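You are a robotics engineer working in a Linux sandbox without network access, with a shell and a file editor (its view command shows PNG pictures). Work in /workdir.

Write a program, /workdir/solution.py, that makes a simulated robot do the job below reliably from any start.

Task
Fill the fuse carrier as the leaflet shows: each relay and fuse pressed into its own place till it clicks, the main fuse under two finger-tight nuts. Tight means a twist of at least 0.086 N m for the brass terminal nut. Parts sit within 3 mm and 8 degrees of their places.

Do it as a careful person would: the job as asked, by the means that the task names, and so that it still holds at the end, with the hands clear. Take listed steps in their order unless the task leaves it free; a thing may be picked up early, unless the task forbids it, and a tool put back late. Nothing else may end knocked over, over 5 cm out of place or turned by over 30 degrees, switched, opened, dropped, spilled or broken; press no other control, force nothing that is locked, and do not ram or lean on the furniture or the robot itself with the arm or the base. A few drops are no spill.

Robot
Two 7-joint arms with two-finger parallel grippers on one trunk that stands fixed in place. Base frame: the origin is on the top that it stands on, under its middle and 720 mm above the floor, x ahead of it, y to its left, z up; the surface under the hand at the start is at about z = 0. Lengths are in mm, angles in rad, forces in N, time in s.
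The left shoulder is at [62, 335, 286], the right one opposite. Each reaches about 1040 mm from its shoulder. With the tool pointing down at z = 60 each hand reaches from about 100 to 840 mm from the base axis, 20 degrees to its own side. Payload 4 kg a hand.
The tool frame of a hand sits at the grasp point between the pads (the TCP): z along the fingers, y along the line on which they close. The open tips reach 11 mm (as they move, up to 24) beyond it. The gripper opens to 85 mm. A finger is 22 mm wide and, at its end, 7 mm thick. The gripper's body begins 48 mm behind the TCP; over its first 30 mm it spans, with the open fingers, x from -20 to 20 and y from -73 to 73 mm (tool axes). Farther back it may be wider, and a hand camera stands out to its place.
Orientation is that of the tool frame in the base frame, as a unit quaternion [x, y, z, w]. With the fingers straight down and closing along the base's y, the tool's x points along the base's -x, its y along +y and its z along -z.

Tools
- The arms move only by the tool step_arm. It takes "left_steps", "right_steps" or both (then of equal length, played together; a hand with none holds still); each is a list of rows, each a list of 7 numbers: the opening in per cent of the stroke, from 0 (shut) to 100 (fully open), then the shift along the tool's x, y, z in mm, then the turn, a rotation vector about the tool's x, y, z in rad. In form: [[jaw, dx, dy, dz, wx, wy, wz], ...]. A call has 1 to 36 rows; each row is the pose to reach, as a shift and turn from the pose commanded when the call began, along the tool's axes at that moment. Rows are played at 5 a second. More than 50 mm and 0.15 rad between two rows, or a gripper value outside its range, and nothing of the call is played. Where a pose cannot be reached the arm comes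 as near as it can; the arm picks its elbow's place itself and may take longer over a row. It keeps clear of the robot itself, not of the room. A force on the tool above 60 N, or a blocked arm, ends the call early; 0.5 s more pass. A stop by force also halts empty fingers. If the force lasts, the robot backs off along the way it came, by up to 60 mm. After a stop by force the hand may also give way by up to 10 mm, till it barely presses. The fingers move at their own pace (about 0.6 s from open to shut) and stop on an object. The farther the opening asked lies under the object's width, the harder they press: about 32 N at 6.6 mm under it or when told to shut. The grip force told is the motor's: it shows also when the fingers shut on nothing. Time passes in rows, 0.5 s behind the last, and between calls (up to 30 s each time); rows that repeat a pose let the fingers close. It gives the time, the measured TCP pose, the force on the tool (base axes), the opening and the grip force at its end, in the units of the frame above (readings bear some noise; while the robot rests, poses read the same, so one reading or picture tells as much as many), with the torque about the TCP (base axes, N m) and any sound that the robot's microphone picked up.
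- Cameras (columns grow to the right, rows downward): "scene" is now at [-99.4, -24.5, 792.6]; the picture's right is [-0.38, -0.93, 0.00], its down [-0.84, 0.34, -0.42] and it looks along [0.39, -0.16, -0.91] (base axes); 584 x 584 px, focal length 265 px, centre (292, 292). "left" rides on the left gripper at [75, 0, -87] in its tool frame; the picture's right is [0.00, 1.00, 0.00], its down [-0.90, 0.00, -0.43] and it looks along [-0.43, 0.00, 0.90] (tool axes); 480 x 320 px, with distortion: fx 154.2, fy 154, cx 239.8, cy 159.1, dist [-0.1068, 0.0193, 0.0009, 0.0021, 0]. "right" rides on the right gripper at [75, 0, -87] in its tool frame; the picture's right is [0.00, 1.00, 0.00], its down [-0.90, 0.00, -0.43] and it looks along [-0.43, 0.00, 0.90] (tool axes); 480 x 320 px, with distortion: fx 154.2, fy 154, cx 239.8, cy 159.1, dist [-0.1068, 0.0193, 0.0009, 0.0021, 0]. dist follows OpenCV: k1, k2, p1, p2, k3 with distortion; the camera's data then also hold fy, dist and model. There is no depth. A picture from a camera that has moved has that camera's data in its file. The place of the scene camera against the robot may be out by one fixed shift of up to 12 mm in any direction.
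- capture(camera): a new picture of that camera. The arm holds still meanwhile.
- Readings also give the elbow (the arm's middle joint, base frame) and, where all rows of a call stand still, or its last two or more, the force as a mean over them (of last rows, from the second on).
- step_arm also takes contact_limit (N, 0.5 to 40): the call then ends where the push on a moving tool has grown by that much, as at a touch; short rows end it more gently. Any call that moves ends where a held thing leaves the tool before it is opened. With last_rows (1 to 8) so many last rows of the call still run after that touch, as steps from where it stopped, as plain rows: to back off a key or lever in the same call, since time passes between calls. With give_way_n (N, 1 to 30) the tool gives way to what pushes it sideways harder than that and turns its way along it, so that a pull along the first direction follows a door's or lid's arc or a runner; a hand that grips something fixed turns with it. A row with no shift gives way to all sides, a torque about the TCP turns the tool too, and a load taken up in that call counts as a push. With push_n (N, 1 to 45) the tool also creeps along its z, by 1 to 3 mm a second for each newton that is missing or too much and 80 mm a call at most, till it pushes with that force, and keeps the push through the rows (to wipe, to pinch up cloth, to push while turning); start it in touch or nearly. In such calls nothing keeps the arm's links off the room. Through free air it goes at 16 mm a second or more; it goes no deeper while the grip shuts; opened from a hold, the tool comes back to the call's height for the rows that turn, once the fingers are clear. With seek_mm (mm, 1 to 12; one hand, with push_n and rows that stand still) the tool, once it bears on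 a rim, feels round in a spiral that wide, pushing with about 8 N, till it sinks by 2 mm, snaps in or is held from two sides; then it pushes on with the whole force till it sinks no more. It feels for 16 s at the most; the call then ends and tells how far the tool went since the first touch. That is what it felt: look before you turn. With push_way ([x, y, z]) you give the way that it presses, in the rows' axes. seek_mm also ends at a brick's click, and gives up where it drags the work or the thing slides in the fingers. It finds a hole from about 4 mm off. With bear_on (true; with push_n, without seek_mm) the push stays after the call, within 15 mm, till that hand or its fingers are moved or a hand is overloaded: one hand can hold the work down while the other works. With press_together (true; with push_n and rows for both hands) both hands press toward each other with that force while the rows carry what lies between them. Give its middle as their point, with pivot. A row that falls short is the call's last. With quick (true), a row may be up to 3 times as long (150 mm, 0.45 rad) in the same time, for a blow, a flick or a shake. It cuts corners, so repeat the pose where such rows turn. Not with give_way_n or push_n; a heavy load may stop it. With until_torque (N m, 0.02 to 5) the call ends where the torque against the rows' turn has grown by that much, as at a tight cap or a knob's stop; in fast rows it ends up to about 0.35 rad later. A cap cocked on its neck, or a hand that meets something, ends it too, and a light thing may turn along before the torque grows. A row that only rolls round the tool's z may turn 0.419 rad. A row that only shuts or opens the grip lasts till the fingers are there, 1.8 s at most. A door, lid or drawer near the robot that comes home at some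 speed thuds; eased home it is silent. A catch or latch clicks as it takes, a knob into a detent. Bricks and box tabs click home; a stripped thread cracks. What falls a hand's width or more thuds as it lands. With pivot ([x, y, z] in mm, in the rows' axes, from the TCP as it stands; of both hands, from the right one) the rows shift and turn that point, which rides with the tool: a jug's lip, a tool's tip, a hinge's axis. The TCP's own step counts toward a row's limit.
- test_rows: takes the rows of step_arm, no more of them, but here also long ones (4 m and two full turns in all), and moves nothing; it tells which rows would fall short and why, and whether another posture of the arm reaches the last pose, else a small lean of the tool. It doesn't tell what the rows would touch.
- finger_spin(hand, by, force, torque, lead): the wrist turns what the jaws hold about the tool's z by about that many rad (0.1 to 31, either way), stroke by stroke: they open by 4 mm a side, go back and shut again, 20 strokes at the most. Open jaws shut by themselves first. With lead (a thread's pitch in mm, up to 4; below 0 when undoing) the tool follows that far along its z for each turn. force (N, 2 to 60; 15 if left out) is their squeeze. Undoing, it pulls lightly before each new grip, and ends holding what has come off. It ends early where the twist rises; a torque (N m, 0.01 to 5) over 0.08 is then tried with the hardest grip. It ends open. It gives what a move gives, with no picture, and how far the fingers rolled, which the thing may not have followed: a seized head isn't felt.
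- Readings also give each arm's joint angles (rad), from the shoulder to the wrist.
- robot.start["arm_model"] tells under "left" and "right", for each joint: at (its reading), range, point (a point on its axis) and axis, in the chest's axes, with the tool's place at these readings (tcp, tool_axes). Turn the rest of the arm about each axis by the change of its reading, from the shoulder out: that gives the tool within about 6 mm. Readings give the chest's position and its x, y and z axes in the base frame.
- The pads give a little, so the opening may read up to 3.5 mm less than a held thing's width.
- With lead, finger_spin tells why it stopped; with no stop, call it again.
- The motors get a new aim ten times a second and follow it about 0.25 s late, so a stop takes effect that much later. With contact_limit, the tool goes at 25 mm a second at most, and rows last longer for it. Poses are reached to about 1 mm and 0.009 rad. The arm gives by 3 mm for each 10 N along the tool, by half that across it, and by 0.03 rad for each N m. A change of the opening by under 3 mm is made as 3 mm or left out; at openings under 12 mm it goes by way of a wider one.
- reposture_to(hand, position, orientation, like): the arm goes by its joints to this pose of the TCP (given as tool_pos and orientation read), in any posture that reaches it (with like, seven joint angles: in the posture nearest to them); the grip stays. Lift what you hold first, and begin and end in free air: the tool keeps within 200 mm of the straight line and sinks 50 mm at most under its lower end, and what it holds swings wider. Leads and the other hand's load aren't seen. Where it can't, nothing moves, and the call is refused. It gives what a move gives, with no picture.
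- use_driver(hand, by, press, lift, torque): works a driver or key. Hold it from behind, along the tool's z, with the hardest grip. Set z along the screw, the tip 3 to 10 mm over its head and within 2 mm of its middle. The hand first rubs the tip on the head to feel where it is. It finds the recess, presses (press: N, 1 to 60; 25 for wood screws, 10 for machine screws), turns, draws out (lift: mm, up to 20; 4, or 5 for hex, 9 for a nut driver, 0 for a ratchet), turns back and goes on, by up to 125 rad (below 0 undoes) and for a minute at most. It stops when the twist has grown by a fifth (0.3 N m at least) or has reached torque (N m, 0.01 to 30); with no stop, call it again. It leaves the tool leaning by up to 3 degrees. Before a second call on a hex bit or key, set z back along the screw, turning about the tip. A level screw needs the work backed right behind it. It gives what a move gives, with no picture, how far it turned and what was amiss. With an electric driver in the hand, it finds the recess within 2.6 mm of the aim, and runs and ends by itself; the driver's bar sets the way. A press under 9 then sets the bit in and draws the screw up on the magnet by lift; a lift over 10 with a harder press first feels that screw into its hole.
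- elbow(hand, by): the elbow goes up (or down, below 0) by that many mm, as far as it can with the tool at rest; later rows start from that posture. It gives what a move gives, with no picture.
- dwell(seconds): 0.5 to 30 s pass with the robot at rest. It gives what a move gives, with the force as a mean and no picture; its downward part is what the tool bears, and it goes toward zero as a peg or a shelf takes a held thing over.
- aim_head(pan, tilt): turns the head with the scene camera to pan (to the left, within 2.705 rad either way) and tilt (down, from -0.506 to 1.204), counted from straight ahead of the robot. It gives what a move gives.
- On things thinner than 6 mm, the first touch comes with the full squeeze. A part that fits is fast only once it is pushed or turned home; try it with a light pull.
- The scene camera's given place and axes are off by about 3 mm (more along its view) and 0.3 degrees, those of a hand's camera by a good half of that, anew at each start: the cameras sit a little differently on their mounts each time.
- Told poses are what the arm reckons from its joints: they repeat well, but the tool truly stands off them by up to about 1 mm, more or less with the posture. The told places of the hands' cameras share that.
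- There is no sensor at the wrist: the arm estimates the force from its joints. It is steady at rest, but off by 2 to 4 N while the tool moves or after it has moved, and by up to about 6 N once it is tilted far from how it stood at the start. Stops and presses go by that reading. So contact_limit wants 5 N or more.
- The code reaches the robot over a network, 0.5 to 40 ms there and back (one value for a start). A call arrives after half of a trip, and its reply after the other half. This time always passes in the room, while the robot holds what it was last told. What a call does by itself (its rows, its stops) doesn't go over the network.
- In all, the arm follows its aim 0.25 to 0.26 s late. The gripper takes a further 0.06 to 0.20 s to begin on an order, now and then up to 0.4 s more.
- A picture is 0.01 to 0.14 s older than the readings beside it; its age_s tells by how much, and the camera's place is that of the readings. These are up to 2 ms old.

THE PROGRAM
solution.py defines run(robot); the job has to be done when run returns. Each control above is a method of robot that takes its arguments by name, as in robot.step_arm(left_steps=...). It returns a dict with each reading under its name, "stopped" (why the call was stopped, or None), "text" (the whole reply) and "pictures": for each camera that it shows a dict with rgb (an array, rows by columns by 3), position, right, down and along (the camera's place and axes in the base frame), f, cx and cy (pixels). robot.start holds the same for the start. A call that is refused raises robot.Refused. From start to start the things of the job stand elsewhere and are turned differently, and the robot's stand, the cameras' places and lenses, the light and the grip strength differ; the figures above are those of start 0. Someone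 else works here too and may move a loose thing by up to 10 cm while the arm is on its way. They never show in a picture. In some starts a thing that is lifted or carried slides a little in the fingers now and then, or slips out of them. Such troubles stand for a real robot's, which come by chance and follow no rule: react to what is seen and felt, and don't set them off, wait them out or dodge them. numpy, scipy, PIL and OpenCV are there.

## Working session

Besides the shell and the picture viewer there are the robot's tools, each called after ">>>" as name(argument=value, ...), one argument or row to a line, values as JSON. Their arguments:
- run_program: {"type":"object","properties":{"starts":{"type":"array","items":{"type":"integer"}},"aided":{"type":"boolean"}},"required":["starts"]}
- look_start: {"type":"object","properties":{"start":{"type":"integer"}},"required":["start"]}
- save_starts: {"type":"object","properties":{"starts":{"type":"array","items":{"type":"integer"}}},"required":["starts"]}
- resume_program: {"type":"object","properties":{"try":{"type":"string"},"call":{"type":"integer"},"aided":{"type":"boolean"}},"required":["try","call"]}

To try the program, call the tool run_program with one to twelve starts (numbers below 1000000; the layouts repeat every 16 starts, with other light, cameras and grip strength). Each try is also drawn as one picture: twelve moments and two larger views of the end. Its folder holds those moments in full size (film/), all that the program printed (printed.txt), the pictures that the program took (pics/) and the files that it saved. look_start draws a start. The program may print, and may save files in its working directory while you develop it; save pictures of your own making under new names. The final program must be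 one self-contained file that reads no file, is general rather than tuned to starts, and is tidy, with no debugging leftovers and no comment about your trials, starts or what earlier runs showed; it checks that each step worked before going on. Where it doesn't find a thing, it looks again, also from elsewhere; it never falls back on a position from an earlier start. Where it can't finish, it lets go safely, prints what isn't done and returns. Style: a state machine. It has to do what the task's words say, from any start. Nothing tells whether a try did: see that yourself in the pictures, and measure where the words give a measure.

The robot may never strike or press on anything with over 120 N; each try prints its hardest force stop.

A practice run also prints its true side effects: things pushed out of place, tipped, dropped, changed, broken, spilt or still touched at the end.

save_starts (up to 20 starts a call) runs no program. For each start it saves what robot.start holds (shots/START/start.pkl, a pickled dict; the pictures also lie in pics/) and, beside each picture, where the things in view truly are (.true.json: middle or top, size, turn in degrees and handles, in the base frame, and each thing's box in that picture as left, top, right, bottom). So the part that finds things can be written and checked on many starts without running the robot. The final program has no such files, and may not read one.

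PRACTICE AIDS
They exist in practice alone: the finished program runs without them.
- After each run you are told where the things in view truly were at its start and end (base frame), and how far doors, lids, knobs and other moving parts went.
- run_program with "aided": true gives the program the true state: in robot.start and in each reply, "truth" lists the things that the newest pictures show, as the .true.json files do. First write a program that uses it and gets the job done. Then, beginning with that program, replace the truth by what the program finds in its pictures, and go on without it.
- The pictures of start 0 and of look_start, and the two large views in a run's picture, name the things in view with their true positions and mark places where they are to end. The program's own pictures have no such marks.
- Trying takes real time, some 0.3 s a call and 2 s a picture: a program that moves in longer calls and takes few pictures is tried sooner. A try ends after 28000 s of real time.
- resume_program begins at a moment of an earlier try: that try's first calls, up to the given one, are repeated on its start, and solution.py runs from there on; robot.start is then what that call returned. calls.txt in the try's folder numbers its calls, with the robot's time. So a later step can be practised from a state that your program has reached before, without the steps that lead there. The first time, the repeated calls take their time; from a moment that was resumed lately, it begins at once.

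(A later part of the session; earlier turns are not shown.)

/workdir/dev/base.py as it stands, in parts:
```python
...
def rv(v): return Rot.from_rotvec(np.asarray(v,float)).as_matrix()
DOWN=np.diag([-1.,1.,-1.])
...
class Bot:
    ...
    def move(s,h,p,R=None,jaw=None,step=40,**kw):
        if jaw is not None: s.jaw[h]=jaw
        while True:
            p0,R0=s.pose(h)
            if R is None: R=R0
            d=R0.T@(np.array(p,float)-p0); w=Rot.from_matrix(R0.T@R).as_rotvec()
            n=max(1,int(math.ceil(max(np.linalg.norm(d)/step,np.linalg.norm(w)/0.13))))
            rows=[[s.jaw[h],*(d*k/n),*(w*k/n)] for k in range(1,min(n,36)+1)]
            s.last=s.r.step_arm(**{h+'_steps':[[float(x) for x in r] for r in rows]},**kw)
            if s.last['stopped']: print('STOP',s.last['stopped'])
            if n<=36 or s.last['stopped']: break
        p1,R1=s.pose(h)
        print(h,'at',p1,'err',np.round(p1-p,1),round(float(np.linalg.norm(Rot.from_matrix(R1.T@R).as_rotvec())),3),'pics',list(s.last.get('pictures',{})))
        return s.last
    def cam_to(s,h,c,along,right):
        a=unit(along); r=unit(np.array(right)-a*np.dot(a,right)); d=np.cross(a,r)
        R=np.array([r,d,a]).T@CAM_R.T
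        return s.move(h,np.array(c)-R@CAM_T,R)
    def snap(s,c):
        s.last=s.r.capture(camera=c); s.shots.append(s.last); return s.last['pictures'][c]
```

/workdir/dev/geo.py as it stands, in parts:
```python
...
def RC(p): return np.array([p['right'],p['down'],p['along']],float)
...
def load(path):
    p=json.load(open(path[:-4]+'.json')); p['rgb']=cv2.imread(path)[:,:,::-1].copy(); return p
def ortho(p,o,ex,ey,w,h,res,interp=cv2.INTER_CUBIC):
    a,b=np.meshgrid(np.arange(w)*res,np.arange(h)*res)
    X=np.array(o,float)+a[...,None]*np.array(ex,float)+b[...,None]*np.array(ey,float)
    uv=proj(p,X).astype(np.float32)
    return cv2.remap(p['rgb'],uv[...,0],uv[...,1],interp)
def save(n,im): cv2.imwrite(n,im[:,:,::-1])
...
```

```bash
cd /workdir; cat dev/base.py > solution.py; cat >> solution.py <<'EOF'
def run(robot):
    b=Bot(robot)
    b.move('right',[330,-480,280],DOWN)
    n=np.array([-0.78,0,0.62]); up=np.array([0.62,0,0.78])
    o=np.array([524,-97,10.])
    for a,y in [(255,130),(255,0),(255,-130),(165,-130),(165,0),(165,130),(85,130),(85,0),(85,-130)]:
        c=o+up*a+np.array([0,y,0])+n*160
        b.cam_to('left',c,-n,[0,1,0]); b.snap('left')
    b.move('left',[330,-60,200],DOWN)
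    for y in (-60,-160,-260):
        b.cam_to('left',[270,y,200],[0.1,0,-1],[0,1,0]); b.snap('left')
    b.move('left',[330,200,250],DOWN)
    b.cam_to('right',[270,-450,200],[0.1,0,-1],[0,1,0]); b.snap('right')
    print(b.last['text'])
    b.move('right',[330,-480,280],DOWN)
    print(b.last['text'])
    pickle.dump(b.shots,open('shots.pkl','wb'))
EOF
```

```text
(no output)
```

>>> run_program(
  starts=[0],
  aided=true,
)

```text
start 0: the program crashed; ended at 3 s after 3 calls; force stops 0; side effects: fuses leaflet is still touched; picture: runs/003_start0/film.png
truly, at the start (base frame, mm): main fuse middle [441.0, -341.0, 7.0], turned 94.0 degrees; brass terminal nut middle [426.0, -29.0, 6.0], turned 173.0 degrees; brass terminal nut middle [441.0, 125.0, 6.0], turned -128.0 degrees; black relay middle [366.0, 37.0, 14.0], turned 63.0 degrees; grey relay middle [218.0, 204.0, 14.0], turned -123.0 degrees; black relay middle [166.0, 69.0, 14.0], turned -154.0 degrees; blue relay middle [362.0, 165.0, 14.0], turned 109.0 degrees; pink cartridge fuse middle [269.0, 61.0, 6.0], turned -125.0 degrees; green cartridge fuse middle [280.0, 138.0, 6.0], turned 177.0 degrees; yellow cartridge fuse middle [96.0, -30.0, 6.0], turned -159.0 degrees; yellow blade fuse middle [372.0, -82.0, 5.0], turned -89.0 degrees; red blade fuse middle [108.0, -83.0, 5.0], turned 40.0 degrees; orange blade fuse middle [353.0, -427.0, 5.0], turned 11.0 degrees; yellow blade fuse middle [131.0, -618.0, 5.0], turned -96.0 degrees; blue blade fuse middle [160.0, -177.0, 5.0], turned -143.0 degrees; green blade fuse middle [426.0, -269.0, 5.0], turned -16.0 degrees
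truly, at the end (base frame, mm): main fuse middle [441.0, -341.0, 7.0], turned 94.0 degrees; brass terminal nut middle [426.0, -29.0, 6.0], turned 173.0 degrees; brass terminal nut middle [441.0, 125.0, 6.0], turned -128.0 degrees; black relay middle [366.0, 37.0, 14.0], turned 63.0 degrees; grey relay middle [218.0, 204.0, 14.0], turned -123.0 degrees; black relay middle [166.0, 69.0, 14.0], turned -154.0 degrees; blue relay middle [362.0, 165.0, 14.0], turned 109.0 degrees; pink cartridge fuse middle [269.0, 61.0, 6.0], turned -125.0 degrees; green cartridge fuse middle [280.0, 138.0, 6.0], turned 177.0 degrees; yellow cartridge fuse middle [96.0, -30.0, 6.0], turned -159.0 degrees; green blade fuse middle [73.0, -413.0, 5.0], turned 52.0 degrees; yellow blade fuse middle [372.0, -82.0, 5.0], turned -89.0 degrees; red blade fuse middle [108.0, -83.0, 5.0], turned 40.0 degrees; orange blade fuse middle [353.0, -427.0, 5.0], turned 11.0 degrees; yellow blade fuse middle [131.0, -618.0, 5.0], turned -96.0 degrees; blue blade fuse middle [160.0, -177.0, 5.0], turned -143.0 degrees
right at [ 329.4 -479.8  280.1] err [-0.6  0.2  0.1] 0.007 pics []
left at [662.6  33.  262.9] err [-0.3  0.   0.1] 0.005 pics []
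Traceback (most recent call last):
  File "solution.py", line 41, in run
    b.cam_to('left',c,-n,[0,1,0]); b.snap('left')
    ~~~~~~~~^^^^^^^^^^^^^^^^^^^^^
  File "solution.py", line 31, in cam_to
    return s.move(h,np.array(c)-R@CAM_T,R)
           ~~~~~~^^^^^^^^^^^^^^^^^^^^^^^^^
  File "solution.py", line 17, in move
    p0,R0=s.pose(h)
          ~~~~~~^^^
  File "solution.py", line 13, in pose
    return np.array(s.last[h+'_tool_pos'],float), Rot.from_quat(s.last[h+'_orientation']).as_matrix()
                    ~~~~~~^^^^^^^^^^^^^^^
KeyError: 'left_tool_pos'
```

```bash
cd /workdir; sed -i 's/s.last=s.r.capture(camera=c); s.shots.append(s.last); return s.last\[.pictures.\]\[c\]/r=s.r.capture(camera=c); s.shots.append((r,s.last)); return r["pictures"][c]/' dev/base.py; sed -i "s/print(h,'at'/if np.linalg.norm(p1-p)>2: print(h,'at'/" dev/base.py; cat dev/base.py > solution.py; cat >> solution.py <<'EOF'
def run(robot):
    b=Bot(robot)
    b.move('right',[330,-480,280],DOWN)
    n=np.array([-0.78,0,0.62]); up=np.array([0.62,0,0.78])
    o=np.array([524,-97,10.])
    for a,y in [(290,100),(290,-100),(190,-100),(190,100),(120,100),(120,0),(120,-100)]:
        c=o+up*a+np.array([0,y,0])+n*185
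        b.cam_to('left',c,-n,[0,1,0]); b.snap('left')
    b.move('left',[330,-60,200],DOWN)
    for y in (-80,-170,-260):
        b.cam_to('left',[280,y,215],[0.1,0,-1],[0,1,0]); b.snap('left')
    b.move('left',[330,200,250],DOWN)
    b.cam_to('right',[270,-450,200],[0.1,0,-1],[0,1,0]); b.snap('right')
    print(b.shots[-1][0]['text'], b.shots[-1][0].keys())
    b.move('right',[330,-480,280],DOWN)
    print(b.last['text'])
    pickle.dump(b.shots,open('shots.pkl','wb'))
EOF
ls -R runs/003_start0 | head -30; cat runs/003_start0/calls.txt | cut -c1-300
```

```text
runs/003_start0:
calls.txt
film
film.png
pics
printed.txt
solution.py

runs/003_start0/film:
00_0s.png
01_0s.png
02_0s.png
03_0s.png
04_0s.png
05_0s.png
06_3s.png
07_3s.png
08_3s.png
09_3s.png
10_3s.png
11_3s.png

runs/003_start0/pics:
000_left.json
000_left.png
000_right.json
000_right.png
000_scene.json
000_scene.png
003_left.json
1 1.3 s step_arm
2 3.1 s step_arm
3 3.1 s capture
```

>>> run_program(
  starts=[0],
  aided=true,
)

```text
start 0: the program ran to its end; ended at 25 s after 26 calls; force stops 0; side effects: none; picture: runs/004_start0/film.png
truly, at the start (base frame, mm): main fuse middle [441.0, -341.0, 7.0], turned 94.0 degrees; brass terminal nut middle [426.0, -29.0, 6.0], turned 173.0 degrees; brass terminal nut middle [441.0, 125.0, 6.0], turned -128.0 degrees; black relay middle [366.0, 37.0, 14.0], turned 63.0 degrees; grey relay middle [218.0, 204.0, 14.0], turned -123.0 degrees; black relay middle [166.0, 69.0, 14.0], turned -154.0 degrees; blue relay middle [362.0, 165.0, 14.0], turned 109.0 degrees; pink cartridge fuse middle [269.0, 61.0, 6.0], turned -125.0 degrees; green cartridge fuse middle [280.0, 138.0, 6.0], turned 177.0 degrees; yellow cartridge fuse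 middle [96.0, -30.0, 6.0], turned -159.0 degrees; yellow blade fuse middle [372.0, -82.0, 5.0], turned -89.0 degrees; red blade fuse middle [108.0, -83.0, 5.0], turned 40.0 degrees; orange blade fuse middle [353.0, -427.0, 5.0], turned 11.0 degrees; yellow blade fuse middle [131.0, -618.0, 5.0], turned -96.0 degrees; blue blade fuse middle [160.0, -177.0, 5.0], turned -143.0 degrees; green blade fuse middle [426.0, -269.0, 5.0], turned -16.0 degrees
truly, at the end (base frame, mm): main fuse middle [441.0, -341.0, 7.0], turned 94.0 degrees; brass terminal nut middle [426.0, -29.0, 6.0], turned 173.0 degrees; brass terminal nut middle [441.0, 125.0, 6.0], turned -128.0 degrees; black relay middle [366.0, 37.0, 14.0], turned 63.0 degrees; grey relay middle [218.0, 204.0, 14.0], turned -123.0 degrees; black relay middle [166.0, 69.0, 14.0], turned -154.0 degrees; blue relay middle [362.0, 165.0, 14.0], turned 109.0 degrees; pink cartridge fuse middle [269.0, 61.0, 6.0], turned -125.0 degrees; green cartridge fuse middle [280.0, 138.0, 6.0], turned 177.0 degrees; yellow cartridge fuse middle [96.0, -30.0, 6.0], turned -159.0 degrees; green blade fuse middle [73.0, -413.0, 5.0], turned 52.0 degrees; yellow blade fuse middle [372.0, -82.0, 5.0], turned -89.0 degrees; red blade fuse middle [108.0, -83.0, 5.0], turned 40.0 degrees; orange blade fuse middle [353.0, -427.0, 5.0], turned 11.0 degrees; yellow blade fuse middle [131.0, -618.0, 5.0], turned -96.0 degrees; blue blade fuse middle [160.0, -177.0, 5.0], turned -143.0 degrees
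left at [ 663.3 -154.4  304.6] err [-1.8 42.6 -1. ] 0.004 pics []
left at [330.6 -59.5 197.6] err [ 0.6  0.5 -2.4] 0.013 pics []
taken dict_keys(['stopped', 'text', 'taken', 'truth', 'pictures'])
clock: 24.8
left_tool_pos: [330.1, 200.3, 250.0]
left_orientation: [0.001, 1.0, -0.001, 0.002]
left_wrist_force: [-1.6, -0.3, 0.7]
left_torque: [0.16, -0.28, 0.02]
left_finger_gap: 85.2
left_grasp_force: 0.0
left_joint angles: [0.155, 0.061, -0.302, 2.0, 0.019, 1.08, 2.677]
left_elbow: [83.9, 331.8, 706.0]
right_tool_pos: [330.2, -481.1, 280.1]
right_orientation: [0.0, 1.0, 0.004, 0.002]
right_wrist_force: [1.4, -1.2, 0.0]
right_torque: [0.19, 0.29, 0.06]
right_finger_gap: 85.2
right_grasp_force: 0.1
right_joint angles: [1.545, -0.859, 1.14, 1.934, 0.756, 1.628, 2.616]
right_elbow: [61.1, -645.2, 565.1]
right joints allow a turn about the tool's z of: [6.283, -0.698]
chest position: [-0.0, 0.0, 285.8]
chest axes: [[1.0, 0.0, 0.0], [0.0, 1.0, 0.0], [0.0, 0.0, 1.0]]
head pan, tilt: [-0.384, 1.14]
```

```bash
cd /workdir; ls runs/004_start0 runs/004_start0/pics | tr '\n' ' '; cd dev; python3 -c "
from geo import *
import glob
fs=sorted(glob.glob('../runs/004_start0/pics/0*_left.png'))[1:]
ims=[load(f) for f in fs]
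n=np.array([-0.78,0,0.62]); up=np.array([0.62,0,0.78]); o=np.array([524,-97,10.])
out=[ortho(p,o+up*330+np.array([0,220,0]),[0,-1,0],-up,880,700,0.5) for p in ims[:7]]
save('../tmp/a.png',np.vstack([np.hstack([out[0],out[1]]),np.hstack([out[4],out[6]])]))
"
```

```text
runs/004_start0: calls.txt film film.png pics printed.txt shots.pkl solution.py  runs/004_start0/pics: 000_left.json 000_left.png 000_right.json 000_right.png 000_scene.json 000_scene.png 003_left.json 003_left.png 006_left.json 006_left.png 008_left.json 008_left.png 010_left.json 010_left.png 012_left.json 012_left.png 015_left.json 015_left.png 017_left.json 017_left.png 020_left.json 020_left.png 023_left.json 023_left.png 025_left.json 025_left.png 029_right.json 029_right.png 
```

View /workdir/tmp/a.png

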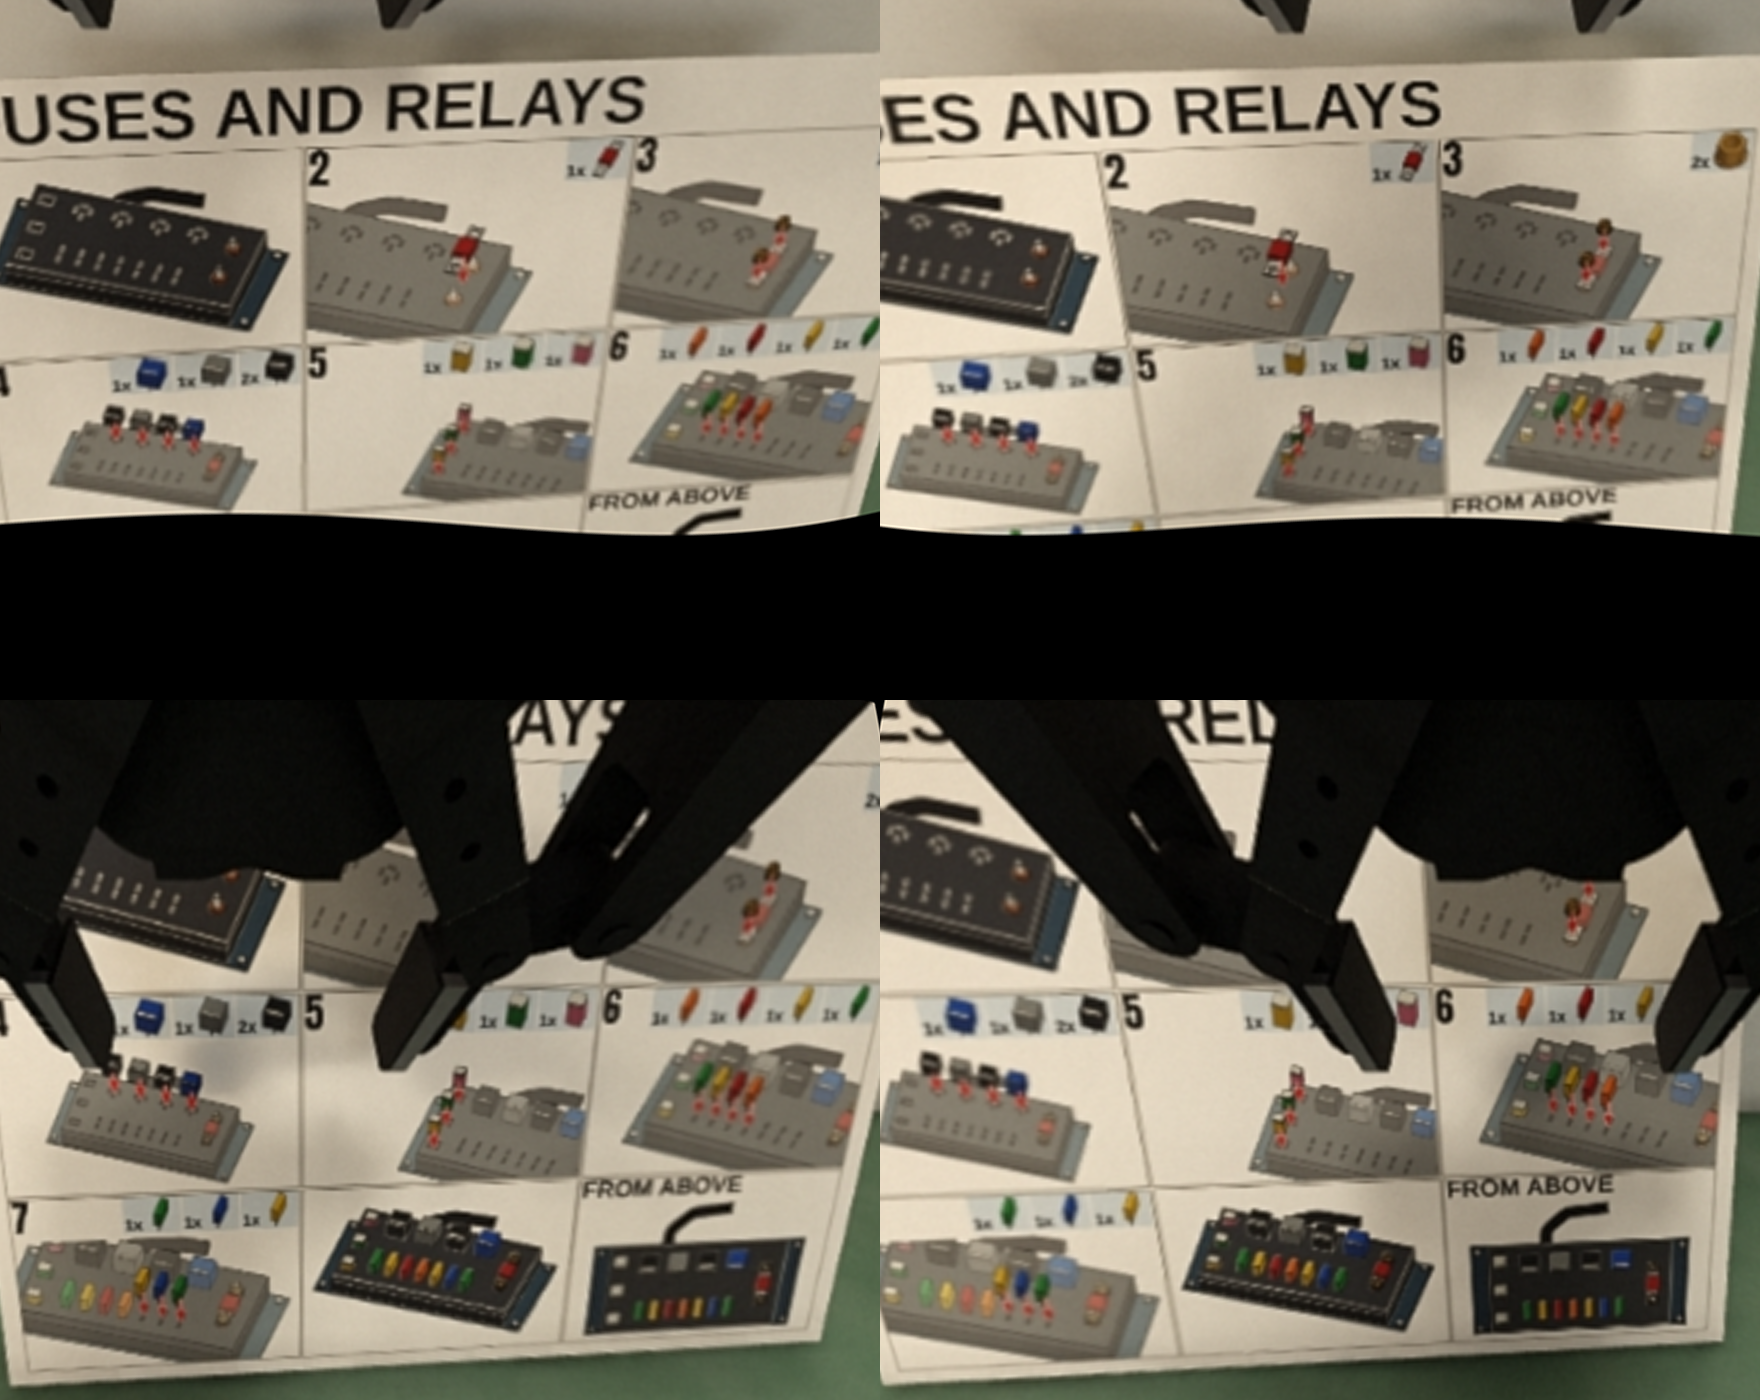

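```bash
cd /workdir/dev; python3 -c "
from geo import *
ims=[load(f'../runs/004_start0/pics/{n}.png') for n in ['020_left','023_left','025_left','029_right']]
out=[cv2.resize(p['rgb'][20:230,60:420],None,fx=2.6,fy=2.6,interpolation=cv2.INTER_CUBIC)[::-1,::-1] for p in ims]
save('../tmp/a.png',np.vstack([np.hstack(out[:2]),np.hstack(out[2:])]))
"
```

```text
(no output)
```

View /workdir/tmp/a.png

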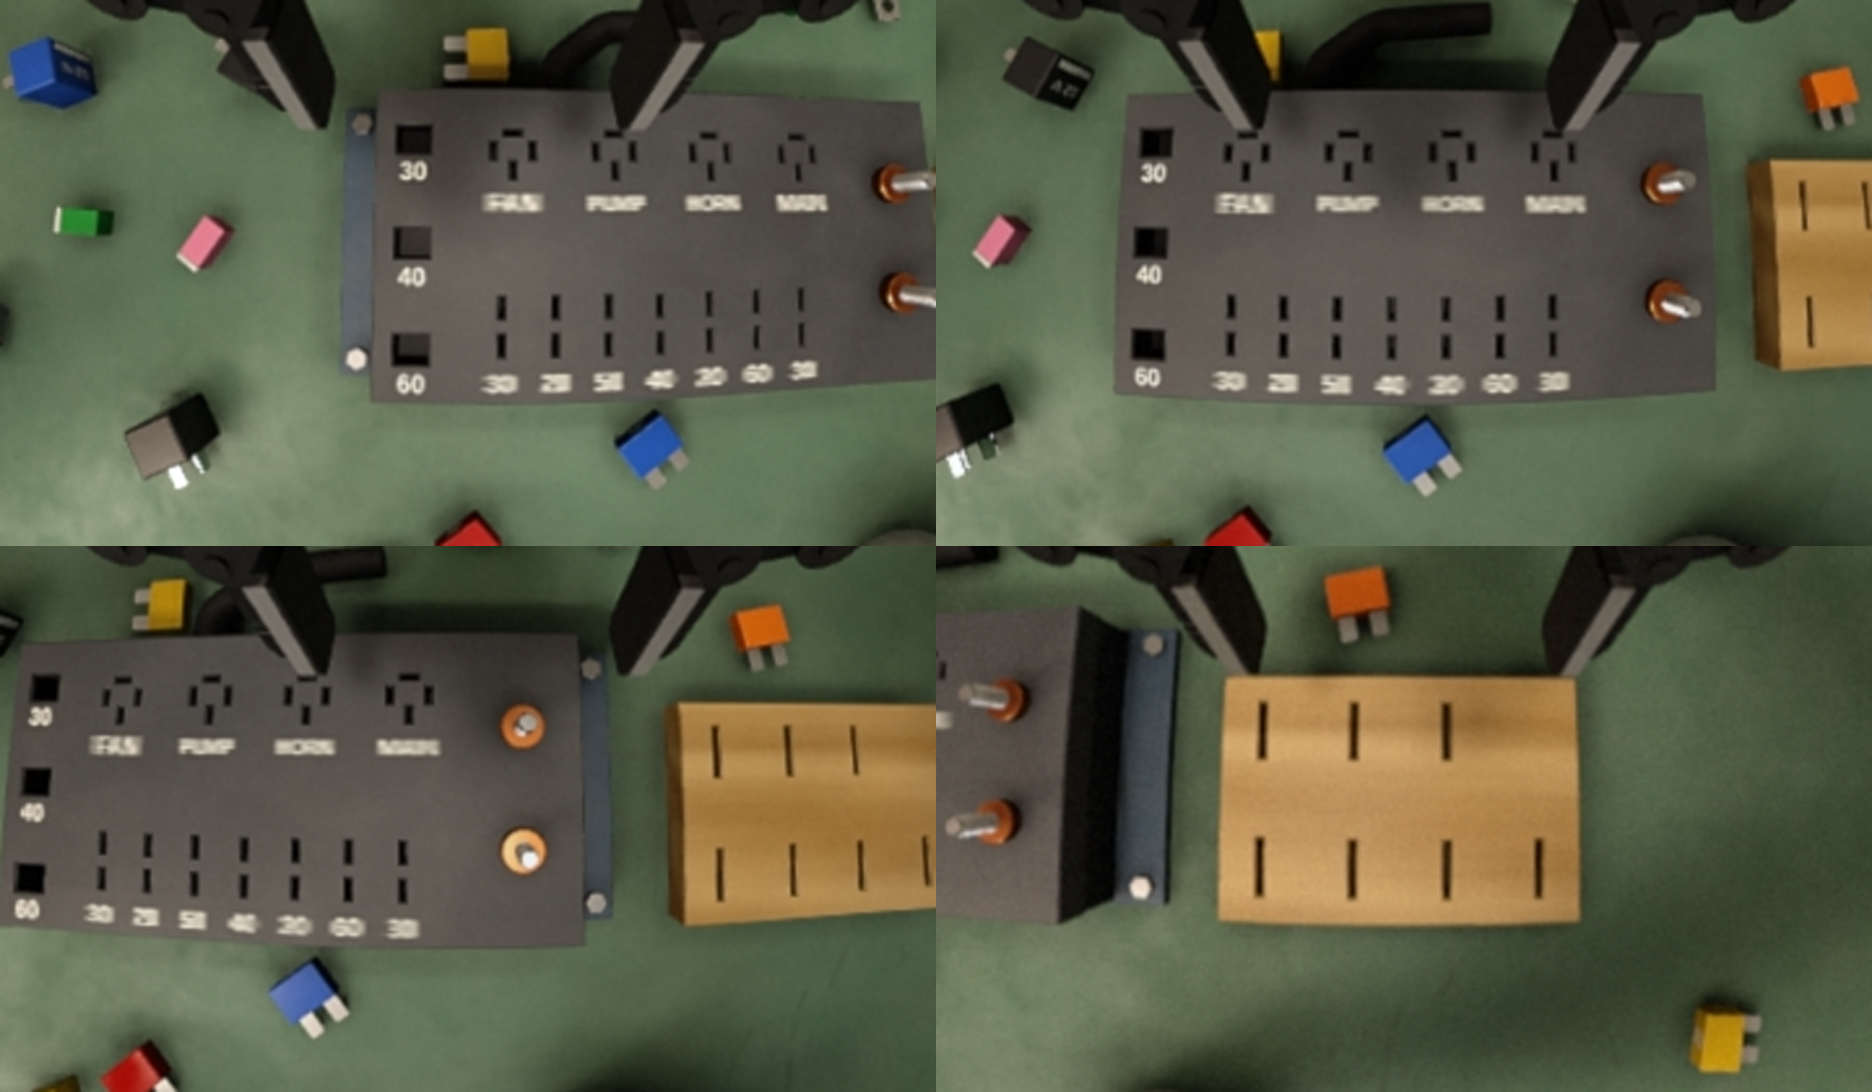

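```bash
cd /workdir; cat dev/base.py > solution.py; cat >> solution.py <<'EOF'
def rz(a): return rv([0,0,a])
def run(robot):
    b=Bot(robot); t0=time.time()
    b.move('right',[330,-480,280],DOWN)
    b.move('left',[330,-60,250],DOWN,jaw=100)
    def look(h,target,dist,yaw,pitch):
        # pitch: camera axis from vertical toward heading yaw
        a=rz(yaw)@np.array([math.sin(pitch),0,-math.cos(pitch)]); r=rz(yaw)@np.array([0,1,0])
        b.cam_to(h,np.array(target)-a*dist,a,r); b.snap(h)
    for y in (-70,-130,-190,-250):
        look('left',[285,y,45],160,0,0.1)
    for yaw in (-0.8,-1.57,-2.4):
        look('left',[285,-170,45],190,yaw,0.3)
    b.move('left',[330,-60,250],DOWN)
    for y in (-110,-230):
        look('left',[240,y,60],180,0,0.9)
    b.move('left',[330,-60,250],DOWN)
    for tg in ([362,165,14],[218,204,14],[280,100,6],[426,-29,6],[372,-82,5]):
        look('left',np.array(tg)+[15,0,0],150,0,0.15)
    b.move('left',[330,200,250],DOWN)
    for tg in ([441,-341,7],[353,-427,5],[290,-460,25]):
        look('right',np.array(tg)+[0,0,0],160,0,0.2)
    look('right',[430,-341,7],160,0.8,0.6)
    b.move('right',[330,-480,280],DOWN)
    print(time.time()-t0)
    r=robot.test_rows(right_steps=[[100,0,0,100,0,0,0],[100,150,100,200,0,0,0],[100,200,100,200,0,0,0],[100,250,100,250,0,0,0]])
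    print({k:v for k,v in r.items() if k not in('truth','pictures')})
    print(robot.aim_head(pan=0,tilt=1.2)['text'][-100:])
    b.snap('scene')
    r=robot.reposture_to(hand='right',position=[330,-480,280],orientation=[1,0,0,0]); print(r['text'], r['stopped'], r.keys())
    print(time.time()-t0)
    pickle.dump(b.shots,open('shots.pkl','wb'))
EOF
```

```text
(no output)
```

>>> run_program(
  starts=[0],
  aided=true,
)

```text
start 0: the program ran to its end; ended at 48 s after 46 calls; force stops 0; side effects: none; picture: runs/005_start0/film.png
truly, at the start (base frame, mm): main fuse middle [441.0, -341.0, 7.0], turned 94.0 degrees; brass terminal nut middle [426.0, -29.0, 6.0], turned 173.0 degrees; brass terminal nut middle [441.0, 125.0, 6.0], turned -128.0 degrees; black relay middle [366.0, 37.0, 14.0], turned 63.0 degrees; grey relay middle [218.0, 204.0, 14.0], turned -123.0 degrees; black relay middle [166.0, 69.0, 14.0], turned -154.0 degrees; blue relay middle [362.0, 165.0, 14.0], turned 109.0 degrees; pink cartridge fuse middle [269.0, 61.0, 6.0], turned -125.0 degrees; green cartridge fuse middle [280.0, 138.0, 6.0], turned 177.0 degrees; yellow cartridge fuse middle [96.0, -30.0, 6.0], turned -159.0 degrees; yellow blade fuse middle [372.0, -82.0, 5.0], turned -89.0 degrees; red blade fuse middle [108.0, -83.0, 5.0], turned 40.0 degrees; orange blade fuse middle [353.0, -427.0, 5.0], turned 11.0 degrees; yellow blade fuse middle [131.0, -618.0, 5.0], turned -96.0 degrees; blue blade fuse middle [160.0, -177.0, 5.0], turned -143.0 degrees; green blade fuse middle [426.0, -269.0, 5.0], turned -16.0 degrees
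truly, at the end (base frame, mm): main fuse middle [441.0, -341.0, 7.0], turned 94.0 degrees; brass terminal nut middle [426.0, -29.0, 6.0], turned 173.0 degrees; brass terminal nut middle [441.0, 125.0, 6.0], turned -128.0 degrees; black relay middle [366.0, 37.0, 14.0], turned 63.0 degrees; grey relay middle [218.0, 204.0, 14.0], turned -123.0 degrees; black relay middle [166.0, 69.0, 14.0], turned -154.0 degrees; blue relay middle [362.0, 165.0, 14.0], turned 109.0 degrees; pink cartridge fuse middle [269.0, 61.0, 6.0], turned -125.0 degrees; green cartridge fuse middle [280.0, 138.0, 6.0], turned 177.0 degrees; yellow cartridge fuse middle [96.0, -30.0, 6.0], turned -159.0 degrees; green blade fuse middle [73.0, -413.0, 5.0], turned 52.0 degrees; yellow blade fuse middle [372.0, -82.0, 5.0], turned -89.0 degrees; red blade fuse middle [108.0, -83.0, 5.0], turned 40.0 degrees; orange blade fuse middle [353.0, -427.0, 5.0], turned 11.0 degrees; yellow blade fuse middle [131.0, -618.0, 5.0], turned -96.0 degrees; blue blade fuse middle [160.0, -177.0, 5.0], turned -143.0 degrees
left at [ 282.9 -174.7  129.3] err [ 1.9 -1.  -0.3] 0.529 pics []
45.434935092926025
{'stopped': None, 'text': 'right hand would fall short: row 2, 3, 4 (row 2: joint 4 at its end (1 is at the shoulder); short by 86.0 mm and 0.0 rad; no clear posture reaches the last pose from here)', 'right hand would fall short': 'row 2, 3, 4 (row 2: joint 4 at its end (1 is at the shoulder); short by 86.0 mm and 0.0 rad; no clear posture reaches the last pose from here)'}
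5.8]
chest axes: [[1.0, 0.0, 0.0], [0.0, 1.0, 0.0], [0.0, 0.0, 1.0]]
head pan, tilt: [-0.002, 1.199]
clock: 47.5
left_tool_pos: [329.9, 200.6, 248.9]
left_orientation: [-0.001, 1.0, -0.003, -0.001]
left_wrist_force: [-0.1, -1.2, -0.5]
left_torque: [0.3, 0.01, -0.1]
left_finger_gap: 85.2
left_grasp_force: 0.0
left_joint angles: [-0.557, 0.92, -1.948, 1.983, 0.831, 1.59, 1.574]
left_elbow: [334.0, 517.1, 546.0]
right_tool_pos: [330.2, -479.9, 279.8]
right_orientation: [1.0, -0.002, 0.0, 0.0]
right_wrist_force: [-0.8, -0.4, 0.8]
right_torque: [0.06, -0.04, 0.17]
right_finger_gap: 85.2
right_grasp_force: 0.0
right_joint angles: [-0.239, 0.033, 0.284, 1.92, -0.01, 1.189, 0.522]
right_elbow: [74.0, -338.9, 706.1]
chest position: [-0.0, 0.0, 285.8]
chest axes: [[1.0, 0.0, 0.0], [0.0, 1.0, 0.0], [0.0, 0.0, 1.0]]
head pan, tilt: [-0.002, 1.199] None dict_keys(['stopped', 'text', 'clock', 'left_tool_pos', 'left_orientation', 'left_wrist_force', 'left_torque', 'left_finger_gap', 'left_grasp_force', 'left_joint angles', 'left_elbow', 'right_tool_pos', 'right_orientation', 'right_wrist_force', 'right_torque', 'right_finger_gap', 'right_grasp_force', 'right_joint angles', 'right_elbow', 'chest position', 'chest axes', 'head pan, tilt', 'truth', 'pictures'])
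52.225802183151245
```

View /workdir/tmp/a.png

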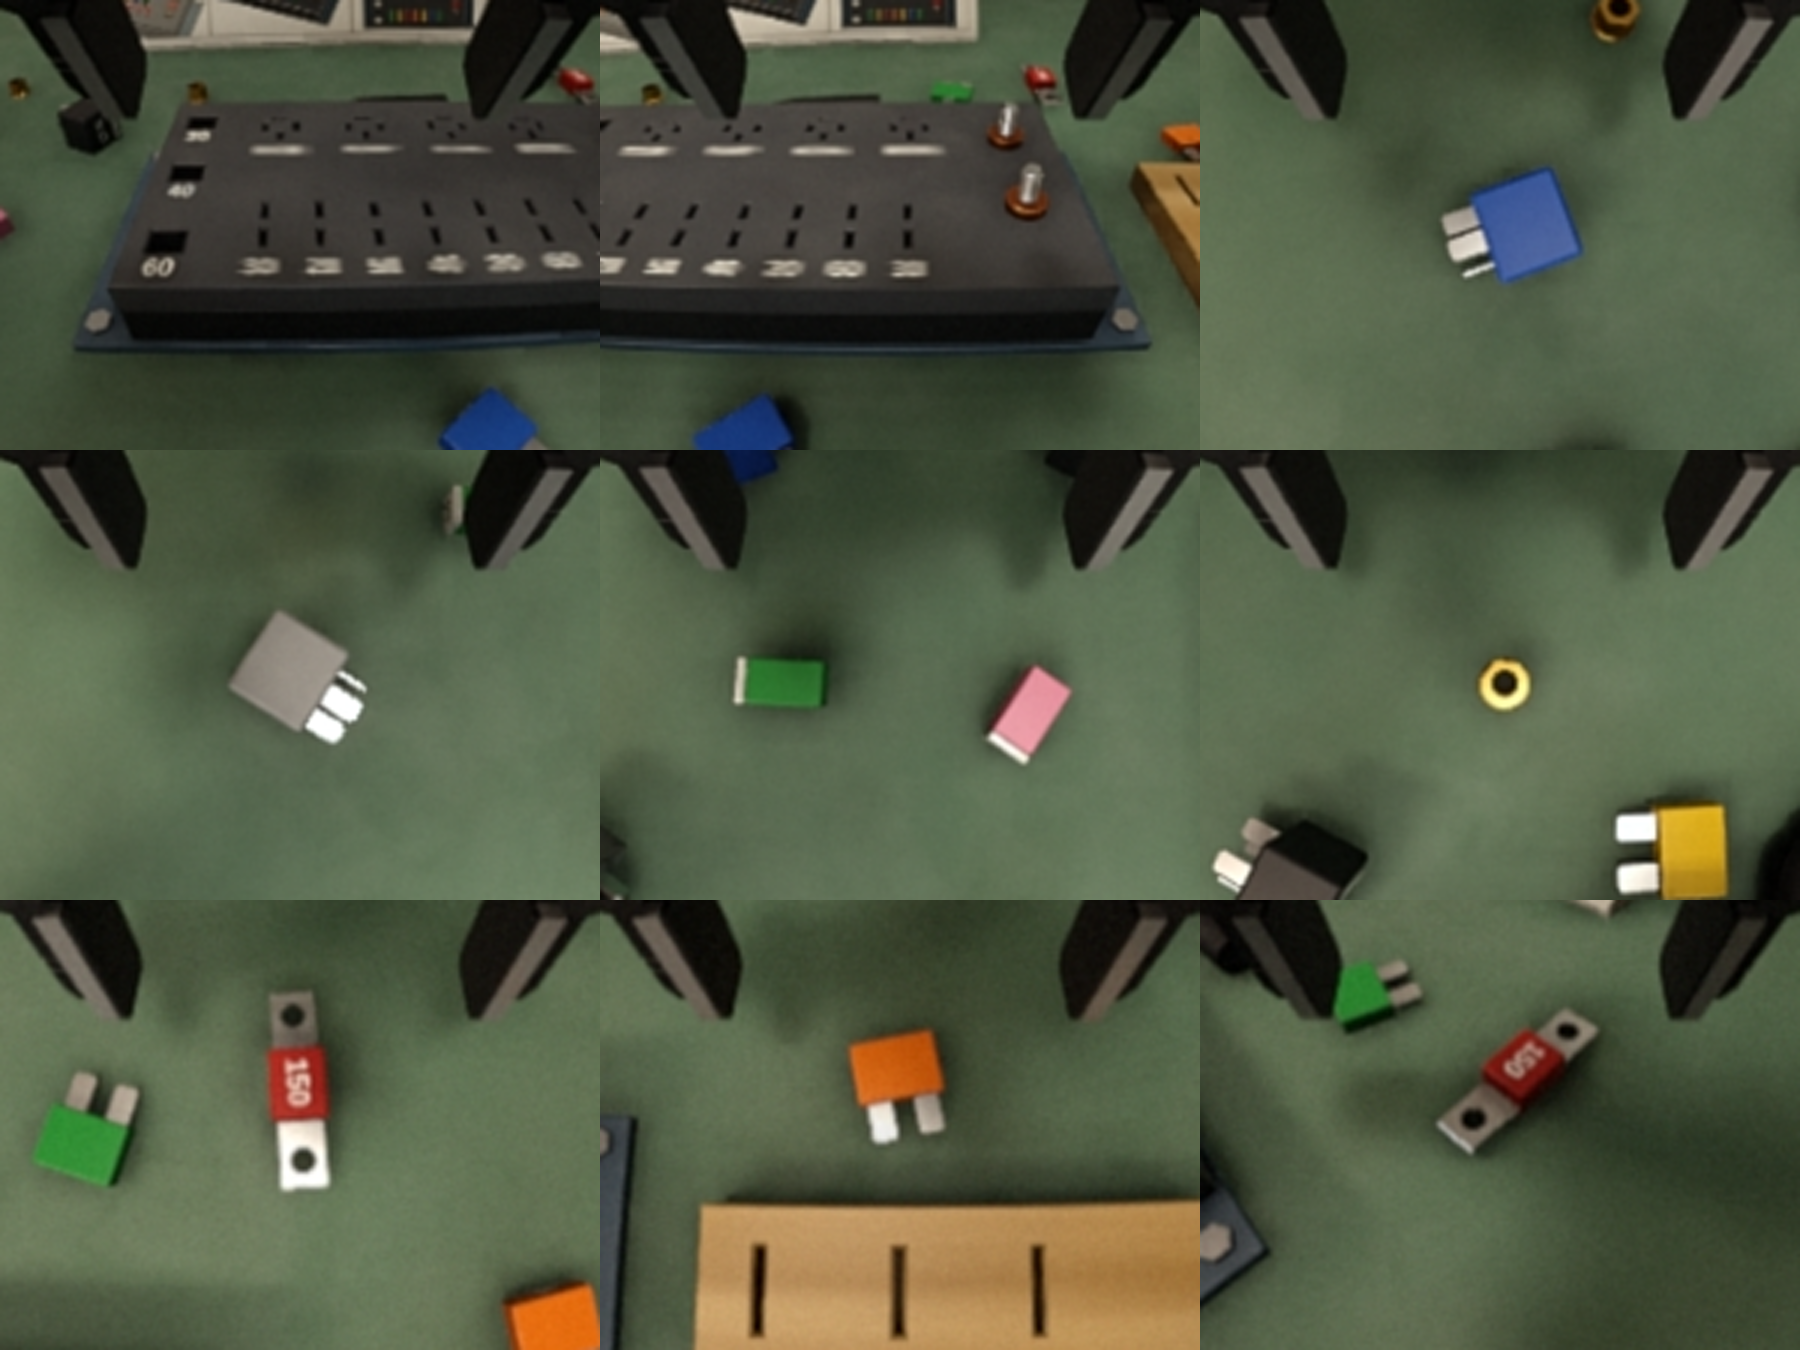

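```bash
cd /workdir/dev; cat > meas1.py <<'EOF'
from geo import *
from scipy.optimize import least_squares
from scipy.spatial.transform import Rotation as Rot
S=pickle.load(open('../runs/005_start0/shots.pkl','rb'))
P=[list(s[0]['pictures'].values())[0] for s in S]
# find height by correlation
def og(p,z,res=0.25): return ortho(p,[360,-10,z],[0,-1,0],[-1,0,0],int(330/res),int(170/res),res)
for z in range(36,56,2):
    a=og(P[0],z,0.5)[:,:,1].astype(float); b=og(P[2],z,0.5)[:,:,1].astype(float)
    a=a[130:280,140:440];b=b[130:280,140:440]
    print(z,round(np.corrcoef(a.ravel(),b.ravel())[0,1],3),end='; ')
for s in S[:3]:
    p=list(s[0]['pictures'].values())[0]; l=s[1]
    R=Rot.from_quat(l['left_orientation']).as_matrix()
    print(R.T@(p['position']-np.array(l['left_tool_pos'])), (RC(p)@R).round(4).tolist(), p['position'],p['along'])
save('../tmp/a.png',np.vstack([og(P[1],48),og(P[3],48)]))
EOF
python3 meas1.py
```

```text
36 0.454; 38 0.554; 40 0.735; 42 0.877; 44 0.834; 46 0.673; 48 0.557; 50 0.501; 52 0.458; 54 0.416; [ 75.19684873  -0.13362179 -86.62376167] [[0.0, 1.0, 0.0006], [-0.9027, 0.0002, -0.4302], [-0.4302, -0.0004, 0.9027]] [268.7 -70.1 204. ] [ 0.1008 -0.0034 -0.9949]
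[ 75.25435451  -0.4179232  -86.98136276] [[0.0014, 1.0, 0.0001], [-0.9026, 0.0013, -0.4307], [-0.4307, 0.0005, 0.9026]] [ 268.8 -130.5  204.7] [ 0.0954 -0.     -0.9955]
[ 75.1122132   -0.44226935 -86.9719485 ] [[0.0019, 1.0, -0.0013], [-0.9032, 0.0012, -0.4291], [-0.4292, 0.0019, 0.9033]] [ 269.1 -190.1  203.8] [ 0.0996  0.0016 -0.9951]
```

```bash
cd /workdir/dev; cat > meas1.py <<'EOF'
from geo import *
S=pickle.load(open('../runs/005_start0/shots.pkl','rb'))
P=[list(s[0]['pictures'].values())[0] for s in S]
def og(p,z,res=0.25): return ortho(p,[360,-10,z],[0,-1,0],[-1,0,0],int(330/res),int(170/res),res).copy()
o=[og(P[1],43),og(P[3],43)]
for im in o:
    for x in range(0,im.shape[1],80): cv2.putText(im,str(-10-x//4),(x,12),0,0.4,(255,255,0)); cv2.line(im,(x,14),(x,24),(255,255,0))
    for y in range(40,im.shape[0],40): cv2.putText(im,str(360-y//4),(12,y+4),0,0.4,(255,255,0)); cv2.line(im,(0,y),(10,y),(255,255,0))
save('../tmp/a.png',np.vstack(o))
EOF
python3 meas1.py
```

```text
(no output)
```

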